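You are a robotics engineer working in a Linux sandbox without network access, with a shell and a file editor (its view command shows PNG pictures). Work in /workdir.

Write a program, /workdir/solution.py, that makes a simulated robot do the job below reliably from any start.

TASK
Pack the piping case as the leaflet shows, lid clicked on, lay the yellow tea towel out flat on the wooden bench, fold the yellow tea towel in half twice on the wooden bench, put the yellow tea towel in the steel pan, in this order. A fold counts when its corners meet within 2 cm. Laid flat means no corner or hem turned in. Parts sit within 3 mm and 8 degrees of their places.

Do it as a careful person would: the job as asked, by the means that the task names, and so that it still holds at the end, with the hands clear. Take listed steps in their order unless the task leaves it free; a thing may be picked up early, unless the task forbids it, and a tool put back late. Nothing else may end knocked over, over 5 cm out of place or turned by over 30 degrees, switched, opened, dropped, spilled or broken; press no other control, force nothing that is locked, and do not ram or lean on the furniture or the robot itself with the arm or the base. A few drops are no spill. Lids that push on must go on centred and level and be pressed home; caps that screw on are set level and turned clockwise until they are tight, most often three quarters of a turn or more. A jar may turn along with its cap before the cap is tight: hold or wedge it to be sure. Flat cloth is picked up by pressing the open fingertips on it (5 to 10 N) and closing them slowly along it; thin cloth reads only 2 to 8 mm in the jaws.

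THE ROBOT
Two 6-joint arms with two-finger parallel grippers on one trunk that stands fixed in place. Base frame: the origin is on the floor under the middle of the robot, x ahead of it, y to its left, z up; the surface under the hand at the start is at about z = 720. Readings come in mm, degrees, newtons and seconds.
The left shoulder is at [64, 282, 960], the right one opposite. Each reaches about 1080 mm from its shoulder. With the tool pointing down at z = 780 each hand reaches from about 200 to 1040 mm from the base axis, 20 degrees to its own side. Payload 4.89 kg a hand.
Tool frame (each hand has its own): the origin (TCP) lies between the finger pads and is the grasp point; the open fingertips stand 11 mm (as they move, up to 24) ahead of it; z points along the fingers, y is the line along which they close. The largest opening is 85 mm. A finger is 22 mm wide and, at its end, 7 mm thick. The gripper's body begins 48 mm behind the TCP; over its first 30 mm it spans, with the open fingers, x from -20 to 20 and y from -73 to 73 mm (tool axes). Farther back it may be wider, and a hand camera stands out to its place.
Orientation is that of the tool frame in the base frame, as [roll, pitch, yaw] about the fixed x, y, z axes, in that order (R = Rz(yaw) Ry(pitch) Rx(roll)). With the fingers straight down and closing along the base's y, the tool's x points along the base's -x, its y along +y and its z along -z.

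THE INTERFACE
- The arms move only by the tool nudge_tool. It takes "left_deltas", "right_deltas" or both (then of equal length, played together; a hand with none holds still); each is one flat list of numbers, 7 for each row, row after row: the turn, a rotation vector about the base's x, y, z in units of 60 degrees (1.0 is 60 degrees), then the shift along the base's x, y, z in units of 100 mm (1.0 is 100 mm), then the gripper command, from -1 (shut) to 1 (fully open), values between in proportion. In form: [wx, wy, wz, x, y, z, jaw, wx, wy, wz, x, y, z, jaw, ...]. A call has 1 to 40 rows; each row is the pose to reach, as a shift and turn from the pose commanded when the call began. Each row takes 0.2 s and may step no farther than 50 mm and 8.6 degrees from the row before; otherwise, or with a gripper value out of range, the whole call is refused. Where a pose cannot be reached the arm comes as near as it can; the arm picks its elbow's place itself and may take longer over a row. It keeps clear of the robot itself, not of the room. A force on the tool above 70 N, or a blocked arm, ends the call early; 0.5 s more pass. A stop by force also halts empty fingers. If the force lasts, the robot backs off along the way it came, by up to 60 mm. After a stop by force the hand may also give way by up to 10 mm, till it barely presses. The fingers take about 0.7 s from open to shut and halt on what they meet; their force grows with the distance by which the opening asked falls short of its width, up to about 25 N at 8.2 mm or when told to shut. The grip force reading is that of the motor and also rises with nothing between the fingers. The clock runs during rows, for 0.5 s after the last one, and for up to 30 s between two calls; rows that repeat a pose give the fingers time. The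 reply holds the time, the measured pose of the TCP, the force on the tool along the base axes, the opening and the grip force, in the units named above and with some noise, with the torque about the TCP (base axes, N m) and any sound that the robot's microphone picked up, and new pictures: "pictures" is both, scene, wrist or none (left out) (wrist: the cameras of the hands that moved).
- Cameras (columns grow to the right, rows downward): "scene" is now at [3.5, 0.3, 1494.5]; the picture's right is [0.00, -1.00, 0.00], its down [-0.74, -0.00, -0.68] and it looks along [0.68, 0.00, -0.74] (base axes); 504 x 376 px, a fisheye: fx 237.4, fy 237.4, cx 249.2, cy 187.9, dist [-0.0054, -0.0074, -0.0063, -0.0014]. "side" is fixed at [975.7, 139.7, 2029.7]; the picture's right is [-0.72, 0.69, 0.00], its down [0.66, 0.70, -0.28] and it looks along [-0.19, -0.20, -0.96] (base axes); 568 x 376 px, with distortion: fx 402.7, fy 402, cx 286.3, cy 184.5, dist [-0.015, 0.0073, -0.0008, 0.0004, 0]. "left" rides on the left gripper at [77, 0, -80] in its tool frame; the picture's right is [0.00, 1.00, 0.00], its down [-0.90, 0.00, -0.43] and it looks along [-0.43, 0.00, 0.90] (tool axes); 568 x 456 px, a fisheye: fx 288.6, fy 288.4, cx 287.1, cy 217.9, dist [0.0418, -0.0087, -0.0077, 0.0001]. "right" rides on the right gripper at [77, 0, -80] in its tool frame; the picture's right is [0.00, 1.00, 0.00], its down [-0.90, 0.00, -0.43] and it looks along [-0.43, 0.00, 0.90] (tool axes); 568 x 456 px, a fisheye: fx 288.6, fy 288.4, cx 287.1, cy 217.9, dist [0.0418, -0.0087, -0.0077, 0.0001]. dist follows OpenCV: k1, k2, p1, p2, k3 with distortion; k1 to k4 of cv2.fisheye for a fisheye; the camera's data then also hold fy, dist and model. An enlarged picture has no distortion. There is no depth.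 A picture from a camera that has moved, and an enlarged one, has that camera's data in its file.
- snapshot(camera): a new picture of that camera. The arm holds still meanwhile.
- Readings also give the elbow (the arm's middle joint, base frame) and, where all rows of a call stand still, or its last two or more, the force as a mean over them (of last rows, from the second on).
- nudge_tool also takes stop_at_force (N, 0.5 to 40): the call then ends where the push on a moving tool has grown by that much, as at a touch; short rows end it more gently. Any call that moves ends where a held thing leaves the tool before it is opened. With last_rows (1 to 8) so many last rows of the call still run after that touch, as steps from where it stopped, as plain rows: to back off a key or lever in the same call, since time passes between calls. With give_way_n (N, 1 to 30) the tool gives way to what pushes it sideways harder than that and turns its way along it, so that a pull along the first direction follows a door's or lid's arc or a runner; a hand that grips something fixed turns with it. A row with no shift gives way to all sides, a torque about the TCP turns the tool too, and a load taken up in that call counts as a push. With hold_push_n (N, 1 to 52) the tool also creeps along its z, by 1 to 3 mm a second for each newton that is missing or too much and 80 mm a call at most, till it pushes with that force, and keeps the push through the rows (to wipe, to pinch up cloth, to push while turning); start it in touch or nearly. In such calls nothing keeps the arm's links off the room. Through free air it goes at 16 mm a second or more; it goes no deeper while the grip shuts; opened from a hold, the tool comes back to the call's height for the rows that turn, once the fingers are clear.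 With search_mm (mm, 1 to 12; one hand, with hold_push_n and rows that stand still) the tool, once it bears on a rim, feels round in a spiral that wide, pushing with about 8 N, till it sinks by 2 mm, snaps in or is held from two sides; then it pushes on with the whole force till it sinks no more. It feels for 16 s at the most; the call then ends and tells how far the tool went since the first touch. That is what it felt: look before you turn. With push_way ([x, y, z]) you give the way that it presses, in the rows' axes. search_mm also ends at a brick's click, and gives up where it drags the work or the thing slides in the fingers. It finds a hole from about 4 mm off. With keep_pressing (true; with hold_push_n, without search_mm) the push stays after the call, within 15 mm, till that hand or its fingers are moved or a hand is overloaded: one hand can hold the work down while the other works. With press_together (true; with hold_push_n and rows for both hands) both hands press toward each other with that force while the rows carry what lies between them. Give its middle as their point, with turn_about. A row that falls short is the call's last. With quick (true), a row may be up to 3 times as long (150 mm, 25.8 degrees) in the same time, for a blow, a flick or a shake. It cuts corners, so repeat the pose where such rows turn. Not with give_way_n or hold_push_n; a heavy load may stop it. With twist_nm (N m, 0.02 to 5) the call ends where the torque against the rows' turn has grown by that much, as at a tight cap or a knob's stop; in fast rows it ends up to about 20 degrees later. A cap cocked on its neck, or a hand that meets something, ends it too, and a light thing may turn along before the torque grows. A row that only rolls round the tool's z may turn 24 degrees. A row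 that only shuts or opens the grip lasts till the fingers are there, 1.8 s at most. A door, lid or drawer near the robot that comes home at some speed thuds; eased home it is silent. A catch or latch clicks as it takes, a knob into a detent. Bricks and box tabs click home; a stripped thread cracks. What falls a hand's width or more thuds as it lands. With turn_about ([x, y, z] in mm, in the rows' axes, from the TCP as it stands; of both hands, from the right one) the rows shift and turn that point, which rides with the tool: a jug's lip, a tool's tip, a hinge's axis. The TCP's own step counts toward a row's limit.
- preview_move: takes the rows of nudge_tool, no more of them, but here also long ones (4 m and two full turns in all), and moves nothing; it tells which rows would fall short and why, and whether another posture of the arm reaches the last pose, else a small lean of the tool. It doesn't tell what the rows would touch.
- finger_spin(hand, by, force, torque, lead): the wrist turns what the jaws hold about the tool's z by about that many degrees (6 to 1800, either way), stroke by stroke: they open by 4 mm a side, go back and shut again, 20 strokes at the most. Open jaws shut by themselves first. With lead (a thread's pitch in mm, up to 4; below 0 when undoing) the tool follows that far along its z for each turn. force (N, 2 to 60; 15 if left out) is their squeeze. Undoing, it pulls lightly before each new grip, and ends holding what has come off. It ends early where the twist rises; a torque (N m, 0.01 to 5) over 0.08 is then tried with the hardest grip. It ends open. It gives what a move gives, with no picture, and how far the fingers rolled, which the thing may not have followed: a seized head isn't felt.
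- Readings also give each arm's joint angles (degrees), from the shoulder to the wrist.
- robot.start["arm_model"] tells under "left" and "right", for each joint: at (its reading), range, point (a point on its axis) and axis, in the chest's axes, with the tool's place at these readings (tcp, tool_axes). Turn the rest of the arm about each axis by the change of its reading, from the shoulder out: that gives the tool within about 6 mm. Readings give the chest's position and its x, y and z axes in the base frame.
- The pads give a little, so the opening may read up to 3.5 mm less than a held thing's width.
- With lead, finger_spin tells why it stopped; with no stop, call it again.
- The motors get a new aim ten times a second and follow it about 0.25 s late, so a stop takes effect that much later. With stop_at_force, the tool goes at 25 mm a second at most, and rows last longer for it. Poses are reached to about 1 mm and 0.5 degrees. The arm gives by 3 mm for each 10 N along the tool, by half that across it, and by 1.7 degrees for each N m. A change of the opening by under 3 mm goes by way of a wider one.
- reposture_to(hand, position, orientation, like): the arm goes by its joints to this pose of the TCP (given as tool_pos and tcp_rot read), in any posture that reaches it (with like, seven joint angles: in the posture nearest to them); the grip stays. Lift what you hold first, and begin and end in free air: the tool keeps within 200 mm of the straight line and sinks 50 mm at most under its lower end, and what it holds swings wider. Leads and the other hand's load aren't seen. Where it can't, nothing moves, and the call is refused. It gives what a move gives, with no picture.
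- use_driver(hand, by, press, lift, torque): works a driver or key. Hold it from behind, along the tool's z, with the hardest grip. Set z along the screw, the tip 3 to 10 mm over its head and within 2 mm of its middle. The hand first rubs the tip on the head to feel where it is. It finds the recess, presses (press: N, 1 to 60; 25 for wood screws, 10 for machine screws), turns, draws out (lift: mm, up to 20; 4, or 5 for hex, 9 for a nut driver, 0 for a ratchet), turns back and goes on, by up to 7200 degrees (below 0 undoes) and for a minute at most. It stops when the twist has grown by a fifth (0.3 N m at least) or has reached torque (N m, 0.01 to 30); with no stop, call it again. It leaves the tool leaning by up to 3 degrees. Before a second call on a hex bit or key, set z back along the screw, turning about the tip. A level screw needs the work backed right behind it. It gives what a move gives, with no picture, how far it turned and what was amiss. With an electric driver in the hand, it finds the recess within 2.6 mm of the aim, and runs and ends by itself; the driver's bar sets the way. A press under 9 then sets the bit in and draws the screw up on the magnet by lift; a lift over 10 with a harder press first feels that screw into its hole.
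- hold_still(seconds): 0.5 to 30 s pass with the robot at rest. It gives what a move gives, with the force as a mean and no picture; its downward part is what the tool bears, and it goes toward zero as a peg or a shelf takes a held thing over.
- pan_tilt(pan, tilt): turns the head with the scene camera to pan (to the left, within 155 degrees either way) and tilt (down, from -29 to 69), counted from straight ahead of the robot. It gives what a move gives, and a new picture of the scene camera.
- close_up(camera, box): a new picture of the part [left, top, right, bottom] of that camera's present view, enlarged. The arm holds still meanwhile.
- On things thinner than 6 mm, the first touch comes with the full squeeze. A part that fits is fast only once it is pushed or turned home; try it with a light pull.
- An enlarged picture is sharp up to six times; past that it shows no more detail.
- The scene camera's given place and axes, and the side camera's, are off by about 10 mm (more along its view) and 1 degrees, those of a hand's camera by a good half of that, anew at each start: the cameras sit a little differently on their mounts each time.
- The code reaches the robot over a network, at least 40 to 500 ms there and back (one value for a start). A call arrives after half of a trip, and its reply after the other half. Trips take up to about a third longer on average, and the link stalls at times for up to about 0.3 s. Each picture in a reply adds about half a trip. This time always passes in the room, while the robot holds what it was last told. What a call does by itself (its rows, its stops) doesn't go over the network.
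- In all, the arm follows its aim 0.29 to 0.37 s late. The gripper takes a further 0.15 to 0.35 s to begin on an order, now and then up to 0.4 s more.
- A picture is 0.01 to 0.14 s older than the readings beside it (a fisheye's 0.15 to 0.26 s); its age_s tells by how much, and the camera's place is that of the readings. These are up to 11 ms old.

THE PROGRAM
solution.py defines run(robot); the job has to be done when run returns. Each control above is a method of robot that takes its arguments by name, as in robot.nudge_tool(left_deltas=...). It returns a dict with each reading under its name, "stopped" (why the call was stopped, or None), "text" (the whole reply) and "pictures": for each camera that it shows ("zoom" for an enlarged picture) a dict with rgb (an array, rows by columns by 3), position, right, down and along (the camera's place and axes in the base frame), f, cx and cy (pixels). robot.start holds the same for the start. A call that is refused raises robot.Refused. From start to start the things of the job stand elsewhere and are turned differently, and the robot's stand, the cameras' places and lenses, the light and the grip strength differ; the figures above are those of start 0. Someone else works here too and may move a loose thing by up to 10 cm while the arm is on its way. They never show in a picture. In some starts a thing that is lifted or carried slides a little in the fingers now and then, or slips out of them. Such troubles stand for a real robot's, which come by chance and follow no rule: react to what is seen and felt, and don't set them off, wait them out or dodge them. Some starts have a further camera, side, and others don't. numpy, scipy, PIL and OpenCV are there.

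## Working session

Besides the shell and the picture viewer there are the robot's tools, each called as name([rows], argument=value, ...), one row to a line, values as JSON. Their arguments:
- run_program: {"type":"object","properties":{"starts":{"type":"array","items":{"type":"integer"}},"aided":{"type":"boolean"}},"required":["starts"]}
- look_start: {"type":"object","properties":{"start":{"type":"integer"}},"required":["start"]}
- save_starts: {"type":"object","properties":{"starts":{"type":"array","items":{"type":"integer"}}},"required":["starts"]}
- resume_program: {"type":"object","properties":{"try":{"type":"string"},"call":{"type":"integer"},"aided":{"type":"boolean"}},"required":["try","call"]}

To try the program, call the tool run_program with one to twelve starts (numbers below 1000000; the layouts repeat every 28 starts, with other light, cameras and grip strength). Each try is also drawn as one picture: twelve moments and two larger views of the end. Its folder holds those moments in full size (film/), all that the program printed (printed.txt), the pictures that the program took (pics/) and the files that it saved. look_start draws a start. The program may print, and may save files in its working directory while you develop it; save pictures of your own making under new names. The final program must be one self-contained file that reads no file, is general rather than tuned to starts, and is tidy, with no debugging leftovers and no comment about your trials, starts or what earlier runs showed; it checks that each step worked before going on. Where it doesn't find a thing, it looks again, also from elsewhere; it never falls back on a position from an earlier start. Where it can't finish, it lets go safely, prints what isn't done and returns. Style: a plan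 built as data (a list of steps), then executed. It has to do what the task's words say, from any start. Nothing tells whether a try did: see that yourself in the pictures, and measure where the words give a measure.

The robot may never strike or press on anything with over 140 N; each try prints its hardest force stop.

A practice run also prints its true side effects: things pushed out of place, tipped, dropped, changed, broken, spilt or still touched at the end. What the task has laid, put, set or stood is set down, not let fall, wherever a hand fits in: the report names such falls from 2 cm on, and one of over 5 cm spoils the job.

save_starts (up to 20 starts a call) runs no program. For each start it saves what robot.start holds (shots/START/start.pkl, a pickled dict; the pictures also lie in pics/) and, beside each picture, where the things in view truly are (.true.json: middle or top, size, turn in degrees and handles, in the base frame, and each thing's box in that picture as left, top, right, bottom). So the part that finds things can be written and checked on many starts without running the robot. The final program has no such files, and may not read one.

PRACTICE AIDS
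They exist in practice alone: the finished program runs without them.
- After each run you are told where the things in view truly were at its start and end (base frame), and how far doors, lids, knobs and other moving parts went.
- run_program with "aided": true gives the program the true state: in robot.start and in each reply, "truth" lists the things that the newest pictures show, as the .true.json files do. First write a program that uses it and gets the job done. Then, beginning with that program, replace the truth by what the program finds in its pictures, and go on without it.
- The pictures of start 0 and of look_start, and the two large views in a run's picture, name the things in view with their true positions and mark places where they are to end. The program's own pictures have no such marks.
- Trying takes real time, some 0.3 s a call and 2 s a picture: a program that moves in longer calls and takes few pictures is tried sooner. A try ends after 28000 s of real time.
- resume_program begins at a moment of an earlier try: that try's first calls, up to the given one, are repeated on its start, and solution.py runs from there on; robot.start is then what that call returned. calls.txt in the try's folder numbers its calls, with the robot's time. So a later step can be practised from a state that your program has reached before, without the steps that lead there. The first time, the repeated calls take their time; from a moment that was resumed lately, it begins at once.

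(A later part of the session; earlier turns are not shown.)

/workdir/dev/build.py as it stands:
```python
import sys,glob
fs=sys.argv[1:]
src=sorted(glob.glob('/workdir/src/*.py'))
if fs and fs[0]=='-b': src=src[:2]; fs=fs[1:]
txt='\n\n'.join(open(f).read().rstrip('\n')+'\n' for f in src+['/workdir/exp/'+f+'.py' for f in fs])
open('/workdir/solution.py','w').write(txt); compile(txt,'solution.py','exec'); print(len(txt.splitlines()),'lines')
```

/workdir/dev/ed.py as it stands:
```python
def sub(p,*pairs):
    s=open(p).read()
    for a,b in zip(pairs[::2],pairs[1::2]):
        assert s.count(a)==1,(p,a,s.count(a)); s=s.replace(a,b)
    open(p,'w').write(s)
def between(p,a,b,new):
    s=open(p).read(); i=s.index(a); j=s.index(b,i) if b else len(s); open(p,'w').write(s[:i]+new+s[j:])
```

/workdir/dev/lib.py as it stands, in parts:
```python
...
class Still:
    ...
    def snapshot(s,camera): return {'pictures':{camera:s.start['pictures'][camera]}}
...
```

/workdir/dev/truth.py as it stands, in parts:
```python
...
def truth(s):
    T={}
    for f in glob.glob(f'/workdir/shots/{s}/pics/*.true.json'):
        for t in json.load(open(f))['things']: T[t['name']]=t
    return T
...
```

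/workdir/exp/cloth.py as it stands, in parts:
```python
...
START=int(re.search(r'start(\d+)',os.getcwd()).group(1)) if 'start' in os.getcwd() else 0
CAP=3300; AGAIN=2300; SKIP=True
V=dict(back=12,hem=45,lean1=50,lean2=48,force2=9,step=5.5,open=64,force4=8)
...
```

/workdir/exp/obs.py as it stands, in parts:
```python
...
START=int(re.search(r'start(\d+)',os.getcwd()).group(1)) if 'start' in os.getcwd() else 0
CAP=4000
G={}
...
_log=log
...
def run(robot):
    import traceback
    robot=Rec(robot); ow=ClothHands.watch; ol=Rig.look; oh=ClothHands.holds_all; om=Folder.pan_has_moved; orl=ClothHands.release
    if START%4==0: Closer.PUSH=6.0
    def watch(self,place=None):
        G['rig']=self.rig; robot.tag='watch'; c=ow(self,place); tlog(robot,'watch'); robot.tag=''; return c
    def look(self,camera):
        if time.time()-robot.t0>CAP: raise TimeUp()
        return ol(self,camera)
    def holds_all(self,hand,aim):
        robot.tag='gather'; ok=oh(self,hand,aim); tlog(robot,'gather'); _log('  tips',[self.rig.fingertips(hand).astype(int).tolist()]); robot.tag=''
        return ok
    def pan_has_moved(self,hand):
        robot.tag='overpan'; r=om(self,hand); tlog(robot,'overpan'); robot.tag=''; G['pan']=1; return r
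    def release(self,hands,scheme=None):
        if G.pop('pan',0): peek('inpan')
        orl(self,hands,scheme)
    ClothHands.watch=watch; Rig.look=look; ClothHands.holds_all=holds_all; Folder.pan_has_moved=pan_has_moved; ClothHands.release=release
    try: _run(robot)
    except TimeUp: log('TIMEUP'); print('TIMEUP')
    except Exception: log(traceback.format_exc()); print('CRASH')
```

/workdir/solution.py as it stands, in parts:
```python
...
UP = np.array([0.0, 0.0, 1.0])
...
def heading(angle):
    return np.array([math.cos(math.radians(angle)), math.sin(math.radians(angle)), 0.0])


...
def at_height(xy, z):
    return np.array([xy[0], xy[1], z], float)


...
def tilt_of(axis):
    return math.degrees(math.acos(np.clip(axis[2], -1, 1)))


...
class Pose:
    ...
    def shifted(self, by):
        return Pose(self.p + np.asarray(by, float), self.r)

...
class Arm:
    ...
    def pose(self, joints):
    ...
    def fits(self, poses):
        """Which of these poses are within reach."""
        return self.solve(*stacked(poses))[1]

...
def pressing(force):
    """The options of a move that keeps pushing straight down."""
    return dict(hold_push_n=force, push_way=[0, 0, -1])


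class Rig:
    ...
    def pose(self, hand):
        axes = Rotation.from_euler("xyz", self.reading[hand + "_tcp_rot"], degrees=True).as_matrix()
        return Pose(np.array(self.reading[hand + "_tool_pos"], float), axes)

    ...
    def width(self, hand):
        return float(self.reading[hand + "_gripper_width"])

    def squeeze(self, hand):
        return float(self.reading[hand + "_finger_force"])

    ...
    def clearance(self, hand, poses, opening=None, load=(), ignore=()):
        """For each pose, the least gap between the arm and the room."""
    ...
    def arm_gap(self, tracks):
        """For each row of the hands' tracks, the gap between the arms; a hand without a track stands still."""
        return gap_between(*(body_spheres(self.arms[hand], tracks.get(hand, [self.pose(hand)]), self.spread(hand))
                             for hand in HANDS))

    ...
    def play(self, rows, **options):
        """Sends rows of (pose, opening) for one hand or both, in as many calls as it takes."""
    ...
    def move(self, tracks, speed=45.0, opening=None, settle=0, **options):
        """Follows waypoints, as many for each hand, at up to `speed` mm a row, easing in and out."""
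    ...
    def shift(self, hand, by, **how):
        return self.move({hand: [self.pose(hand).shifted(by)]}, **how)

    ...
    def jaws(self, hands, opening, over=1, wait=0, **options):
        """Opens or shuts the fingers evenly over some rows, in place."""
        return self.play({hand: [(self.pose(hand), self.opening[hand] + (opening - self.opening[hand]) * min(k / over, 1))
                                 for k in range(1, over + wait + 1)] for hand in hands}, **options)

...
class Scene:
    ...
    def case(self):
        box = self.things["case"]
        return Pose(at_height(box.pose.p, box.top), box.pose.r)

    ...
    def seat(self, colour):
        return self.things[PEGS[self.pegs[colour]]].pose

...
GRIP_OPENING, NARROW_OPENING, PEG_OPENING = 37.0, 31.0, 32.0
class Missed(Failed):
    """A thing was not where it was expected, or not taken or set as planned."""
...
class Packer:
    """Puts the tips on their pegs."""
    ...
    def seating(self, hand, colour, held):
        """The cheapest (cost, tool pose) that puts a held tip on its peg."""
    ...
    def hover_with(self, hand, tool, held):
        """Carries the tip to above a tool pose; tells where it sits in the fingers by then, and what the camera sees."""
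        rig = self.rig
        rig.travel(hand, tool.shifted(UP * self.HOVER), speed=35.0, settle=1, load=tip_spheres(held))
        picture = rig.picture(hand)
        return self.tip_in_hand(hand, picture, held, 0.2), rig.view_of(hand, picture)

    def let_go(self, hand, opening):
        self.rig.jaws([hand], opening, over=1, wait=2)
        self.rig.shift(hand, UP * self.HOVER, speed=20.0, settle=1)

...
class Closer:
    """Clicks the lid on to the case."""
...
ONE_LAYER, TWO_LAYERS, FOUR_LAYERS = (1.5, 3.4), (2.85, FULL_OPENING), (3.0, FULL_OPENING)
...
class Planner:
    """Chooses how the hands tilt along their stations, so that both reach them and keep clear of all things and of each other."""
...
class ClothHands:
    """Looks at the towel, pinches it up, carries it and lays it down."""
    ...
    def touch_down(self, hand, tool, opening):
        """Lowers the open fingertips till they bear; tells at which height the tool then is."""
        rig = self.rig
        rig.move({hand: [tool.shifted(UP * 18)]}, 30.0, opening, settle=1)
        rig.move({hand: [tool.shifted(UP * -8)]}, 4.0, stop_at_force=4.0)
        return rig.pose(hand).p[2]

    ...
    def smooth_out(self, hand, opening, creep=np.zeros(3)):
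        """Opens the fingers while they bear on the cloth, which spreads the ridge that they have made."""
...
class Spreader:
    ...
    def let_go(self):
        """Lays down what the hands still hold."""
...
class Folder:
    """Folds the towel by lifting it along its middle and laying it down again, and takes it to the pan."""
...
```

```bash
cd /workdir && cp -r src /tmp/src032 && grep -n "SCHEME\|plan \|==" /tmp/kin21.txt | cut -c1-250; grep -n "SCHEME\|==" /tmp/kin27.txt /tmp/kin4.txt /tmp/kin2.txt | cut -c1-250; cat dev/p2.py | head -30
```

```text
1:== lay_flat
5:  plan 31 20 4 [30, 61, 44, 80, 43] 1
6:SCHEME 30 {'left': ([657, 466, 721], 71)} [ 125. -128.] 90  130.0 0 {'l': [0, 0, 0, 0, 0, 12, 12, 0, 0, 0, 0, 0, 0]}
10:  plan 372 107 4 [101, 65, 84, 81, 78] 1
11:SCHEME 65 {'right': ([658, 259, 721], -45)} [ 54. -16.] 0 edge 120.0 441 {'l': [0, 0, 0, 0, 0, 0, 12, 12, 12, 12, 12], 'r': [0, 0, 12, 0, 0, 0, 0, 0, 12, 24, 24]}
17:  plan 17 17 4 [194, 201, 223, 227, 347] 2
18:SCHEME 194 {'right': ([544, 326, 721], -98)} [ 165. -208.] 90  7.0 269 {'l': [12, 0, 0, 0, 0, 12, 12, 12, 0, 12, 24, 40, 40, 28, 0], 'r': [0, 0, 12, 12, 12, 12, 12, 12, 12, 12, 24, 40, 40, 28, 0]}
26:== fold_once
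27:  plan 494 51 4 [161, 167, 139, 193, 191] 1
28:SCHEME 139 {'left': ([718, 452, 721], 45), 'right': ([523, 257, 721], 225)} [246. -32.] 180  6.0 276 {'l': [0, 0, 0, 0, 0, 0, 12, 24, 50, 50, 50, 51, 51, 51], 'r': [0, 0, 0, 0, 12, 24, 48, 48, 50, 50, 50, 50, 50, 50]}
33:== fold_twice
34:  plan 1812 887 5 [312, 314, 318, 329, 325] 1
35:SCHEME 312 {'left': ([679, 364, 721], 45), 'right': ([560, 246, 721], -135)} [46. 80.] -15 edge 9.0 152 {'l': [0, 0, 0, 0, 0, 12, 24, 48, 48, 48, 48, 48], 'r': [20, 24, 24, 24, 24, 24, 24, 41, 41, 44, 49, 49]}
40:== put_in_pan
41:  plan 4 2 1 [72, 76] 0
42:SCHEME 72 {'left': ([465, 410, 722], -150)} [ 294. -431.] 62  12.0 0 {'l': [0, 0, 0, 0, 0, 12, 36, 36, 36, 24, 12, 12, 0, 0]}
/tmp/kin27.txt:1:== lay_flat
/tmp/kin27.txt:6:SCHEME 0 {'right': ([573, -342, 721], 40)} [142.  72.] -90  130.0 0 {'r': [0, 0, 0, 0, 0, 0, 0, 0, 0, 0, 0, 0, 0, 0, 0]}
/tmp/kin27.txt:11:SCHEME 66 {'left': ([415, -353, 721], 90)} [118.   0.] -15  120.0 441 {'r': [0, 0, 0, 0, 0, 0, 0, 0, 0, 0, 0, 0], 'l': [0, 0, 0, 0, 0, 0, 0, 0, 0, 0, 0, 0]}
/tmp/kin27.txt:18:SCHEME 232 {'left': ([415, -451, 721], 128)} [430.  24.] -180  7.0 269 {'r': [0, 0, 0, 0, 0, 0, 0, 0, 0, 12, 24, 40, 40, 32, 12], 'l': [10, 12, 24, 24, 24, 36, 36, 24, 12, 0, 12, 28, 28, 28, 0]}
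/tmp/kin27.txt:26:== fold_once
/tmp/kin27.txt:28:SCHEME 152 {'right': ([494, -504, 721], -90), 'left': ([494, -228, 721], 90)} [ 62. -32.] 0  6.0 276 {'l': [0, 0, 0, 12, 24, 36, 50, 50, 51, 54, 54, 54], 'r': [0, 0, 0, 0, 12, 24, 50, 50, 50, 50, 51, 51]}
/tmp/kin27.txt:33:== fold_twice
/tmp/kin27.txt:35:SCHEME 229 {'left': ([366, -422, 721], 180), 'right': ([536, -422, 721], 0)} [54. 32.] 0 edge 9.0 154 {'l': [0, 24, 24, 24, 24, 36, 36, 36, 49, 49, 49, 49, 49], 'r': [20, 24, 24, 24, 24, 36, 48, 48, 49, 49, 49, 49, 49]}
/tmp/kin27.txt:41:== put_in_pan
/tmp/kin27.txt:43:SCHEME 4 {'right': ([442, -455, 722], -75)} [ 377. -290.] -131  12.0 0 {'r': [0, 0, 0, 0, 0, 0, 0, 0, 0, 0, 0, 0]}
/tmp/kin4.txt:1:== lay_flat
/tmp/kin4.txt:6:SCHEME 35 {'right': ([835, -164, 721], 25)} [118.  32.] -90  130.0 0 {'r': [0, 0, 0, 0, 0, 0, 0, 0, 0, 0, 0, 0, 0, 0, 0]}
/tmp/kin4.txt:11:SCHEME 51 {'left': ([641, -193, 721], 90)} [ 46. -32.] 0 edge 120.0 441 {'r': [0, 0, 0, 0, 0, 0, 0, 0, 0, 0, 0], 'l': [0, 0, 0, 0, 0, 0, 0, 0, 0, 0, 0]}
/tmp/kin4.txt:18:SCHEME 215 {'left': ([608, -274, 721], -217)} [294.  -8.] -180  20.0 269 {'r': [0, 0, 0, 0, 12, 12, 0, 0, 0, 0, 0, 0, 0, 0], 'l': [10, 12, 12, 24, 36, 36, 24, 12, 0, 0, 0, 0, 0, 0]}
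/tmp/kin4.txt:26:SCHEME 129 {'right': ([780, -336, 721], -90), 'left': ([780, -60, 721], 90)} [ 22. -16.] 0 edge 7.0 277 {'l': [0, 0, 0, 0, 0, 0, 0, 12, 24, 40, 40, 40, 12], 'r': [0, 0, 0, 0, 0, 0, 0, 12, 24, 40, 40, 28, 0]}
/tmp/kin4.txt:35:== fold_once
/tmp/kin4.txt:37:SCHEME 97 {'right': ([754, -344, 721], -90), 'left': ([754, -68, 721], -270)} [302.  -8.] -180  6.0 276 {'l': [0, 0, 12, 24, 36, 50, 50, 50, 50, 50, 50], 'r': [0, 0, 0, 12, 24, 50, 50, 50, 50, 50, 50]}
/tmp/kin4.txt:42:== fold_twice
/tmp/kin4.txt:44:SCHEME 229 {'right': ([794, -198, 721], 0), 'left': ([626, -198, 721], 180)} [22. -8.] 0 edge 9.0 152 {'l': [10, 12, 12, 12, 12, 12, 12, 12, 29, 29, 29, 29, 40], 'r': [10, 12, 12, 12, 12, 12, 24, 24, 49, 49, 49, 49, 49]}
/tmp/kin4.txt:51:== put_in_pan
/tmp/kin4.txt:53:SCHEME 4 {'right': ([812, -232, 722], -90)} [ 207. -218.] -56  12.0 0 {'r': [0, 0, 0, 0, 0, 0, 0, 0, 0, 0, 0, 0]}
/tmp/kin2.txt:1:== lay_flat
/tmp/kin2.txt:6:SCHEME 42 {'right': ([851, -335, 721], 39)} [118.  80.] -90  130.0 0 {'r': [0, 0, 0, 0, 0, 0, 0, 0, 0, 0, 0, 0, 0, 0, 0]}
/tmp/kin2.txt:11:SCHEME 107 {'left': ([591, -345, 721], 90)} [46. -8.] 0 edge 120.0 441 {'r': [0, 0, 0, 0, 0, 0, 0, 0, 0, 0, 0], 'l': [10, 12, 12, 0, 0, 0, 0, 0, 0, 0, 0]}
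/tmp/kin2.txt:18:SCHEME 273 {'left': ([558, -450, 721], -217)} [334.  40.] -158  20.0 269 {'r': [0, 0, 0, 0, 0, 12, 12, 12, 0, 0, 0, 0, 0, 0, 0], 'l': [30, 36, 36, 36, 36, 48, 36, 36, 24, 12, 0, 0, 0, 0, 0]}
/tmp/kin2.txt:26:SCHEME 196 {'right': ([827, -492, 721], -67), 'left': ([721, -237, 721], 113)} [ 22. -16.] 8 edge 7.0 277 {'l': [10, 12, 12, 12, 12, 12, 12, 12, 12, 32, 32, 32, 24], 'r': [0, 0, 0, 0, 0, 0, 0, 12, 24, 40, 40, 28, 0]}
/tmp/kin2.txt:35:== fold_once
/tmp/kin2.txt:37:SCHEME 157 {'right': ([721, -515, 721], -82), 'left': ([685, -242, 721], -262)} [238. -16.] -180  6.0 276 {'l': [0, 12, 24, 36, 36, 50, 50, 50, 50, 50, 51], 'r': [0, 0, 0, 12, 24, 50, 50, 51, 54, 54, 59]}
/tmp/kin2.txt:42:== fold_twice
/tmp/kin2.txt:44:SCHEME 215 {'left': ([512, -406, 721], 180), 'right': ([680, -406, 721], 0)} [ 78. -24.] 15 edge 9.0 152 {'l': [20, 24, 24, 24, 24, 24, 24, 40, 40, 23, 23, 57], 'r': [10, 12, 12, 12, 12, 12, 36, 48, 48, 48, 48, 48]}
/tmp/kin2.txt:49:== put_in_pan
/tmp/kin2.txt:51:SCHEME 11 {'right': ([601, -485, 722], -165)} [ 356. -377.] 155  12.0 0 {'r': [0, 0, 0, 0, 0, 0, 0, 0, 0, 0, 0, 0, 0, 0]}
import sys,re,glob
for f in sorted(glob.glob('/workdir/runs/03[01]_start*/log.txt')):
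    L=open(f).read().split('\n'); stage=''
    for i,l in enumerate(L):
        if l.startswith('====='): stage=l
        if 'again' in stage:
            if l.startswith('SCHEME'): print(f.split('/')[3][-8:],re.search(r'\{.*?\}',l)[0],re.findall(r"'(.)': \[(\d+)",l))
            if l.startswith('  PINCH'):
                k=i-1; rows=[]
                while not re.search(r' [lr](9|10|11) .*F',L[k]) or 'stopped' in L[k]: k-=1
                for q in L[k-1:i]:
                    m=re.search(r' [lr](\d+) \[.*, (\S+)\] F\[(\S+), (\S+), (\S+)\] w(\S+) g(\S+)',q)
                    if m: rows.append(f'z{m[2]} F{float(m[5]):.0f} w{m[6]} g{float(m[7]):.0f}')
                print('   ',l.split()[1][0],l.split()[3],'|',' ; '.join(rows))
```

```bash
cd /workdir && python - <<'EOF'
exec(open('/workdir/dev/ed.py').read())
sub('exp/obs.py','CAP=4000','CAP=3300','    if START%4==0: Closer.PUSH=6.0\n','')
EOF
cat > exp/lay2.py <<'EOF'
Folder.LAYERS_FORCE=15.0 if START%2 else 22.0
_pinch=ClothHands.pinch; _peg=Packer.put_on_peg
def corners_now(rig,hand):
    rig.robot.truth.pop('yellow tea towel',None); rig.robot.tag='probe'; rig.robot.snapshot(camera=hand); rig.robot.tag=''
    t=rig.robot.truth.get('yellow tea towel'); return np.array(t['own_corners']) if t else np.zeros((4,3))
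def probe(self,hand,tool,opening,force,step,off):
    rig=self.rig; a=corners_now(rig,hand)
    tool=Pose(at_height(tool.p,self.touch_down(hand,tool,opening)),tool.r); w=0
    with contextlib.suppress(Dropped):
        rig.play({hand:[(tool,x) for x in (opening,*np.linspace(opening,8,int(opening/step)))]},**pressing(force))
        rig.jaws([hand],0.0,**pressing(force))
        for _ in range(3):
            if rig.squeeze(hand)<17:
                rig.play({hand:[(rig.pose(hand).shifted(UP*1.5),3.5)]}); rig.jaws([hand],0.0)
        w=rig.width(hand)
    b=corners_now(rig,hand); up=np.argsort(-a[:,2])
    _log('PROBE',hand,'off',off,'open',opening,'F',force,'step',step,'tilt',round(tilt_of(-tool.r[:,2])),'w',w,'z',np.round(a[up,2],1),'moved',np.round(np.linalg.norm((b-a)[up,:2],axis=1)))
    return w
def undo(self,hand,opening):
    rig=self.rig; self.smooth_out(hand,opening); rig.jaws([hand],rig.width(hand)+8,wait=1); rig.shift(hand,UP*25,speed=15.0); self.rig.robot.tag=''
def pinch2(self,hand,aim,tool):
    if aim.thickness!=TWO_LAYERS: return _pinch(self,hand,aim,tool)
    if probe(self,hand,tool,aim.opening,aim.force,6,0)>2.85: return True
    undo(self,hand,aim.opening)
    VS=[(64,32,6),(76,15,6),(64,15,16),(64,15,2.5),(40,26,6),(64,6,6)]; k0=START%6+G.get('np',0); G['np']=G.get('np',0)+2
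    for k,off in enumerate((85,-85,0,85,-85,0)):
        o,f,s=VS[(k+k0)%6]; t=tool.shifted(heading(aim.yaw+90)*off)
        if not self.rig.arms[hand].fits([t,t.shifted(UP*40)]).all() or self.rig.clearance(hand,[t],o,ignore=Planner.IGNORED)[0]<8 or self.rig.arm_gap({hand:[t]})[0]<12: continue
        self.rig.move({hand:[t.shifted(UP*35)]},30.0,o)
        probe(self,hand,t,o,f,s,off); undo(self,hand,o)
    self.rig.move({hand:[tool.shifted(UP*35)]},30.0)
    return _pinch(self,hand,aim,tool)
ClothHands.pinch=pinch2
def peg2(self,colour,hand,held):
    if START in (173,189) and colour==('purple' if START==173 else 'green') and not G.get('dropped'):
        G['dropped']=1; rig=self.rig; cost,tool=self.seating(hand,colour,held); held,_=self.hover_with(hand,tool,held)
        off=(self.scene.case.p-self.scene.seat(colour).p); off=self.scene.case.r[:,1]*np.sign(off@self.scene.case.r[:,1])*13+self.scene.case.r[:,0]*np.sign(off@self.scene.case.r[:,0]+1)*6
        rig.move({hand:[tool.shifted(off+UP*46)]},12.0); rig.move({hand:[tool.shifted(off+UP*22)]},5.0,stop_at_force=4.0); self.let_go(hand,PEG_OPENING); _log('FORCED DROP'); raise Missed('forced')
    return _peg(self,colour,hand,held)
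Packer.put_on_peg=peg2
EOF
python dev/build.py rec obs lay2 && python -c "import ast;ast.parse(open('solution.py').read())" && python - <<'EOF'
import os; os.chdir('/tmp')
import importlib.util
s=importlib.util.spec_from_file_location('s','/workdir/solution.py'); m=importlib.util.module_from_spec(s); s.loader.exec_module(m); print(m.START,m.CAP,m.Folder.LAYERS_FORCE)
EOF
```

```text
3234 lines
0 3300 22.0
```

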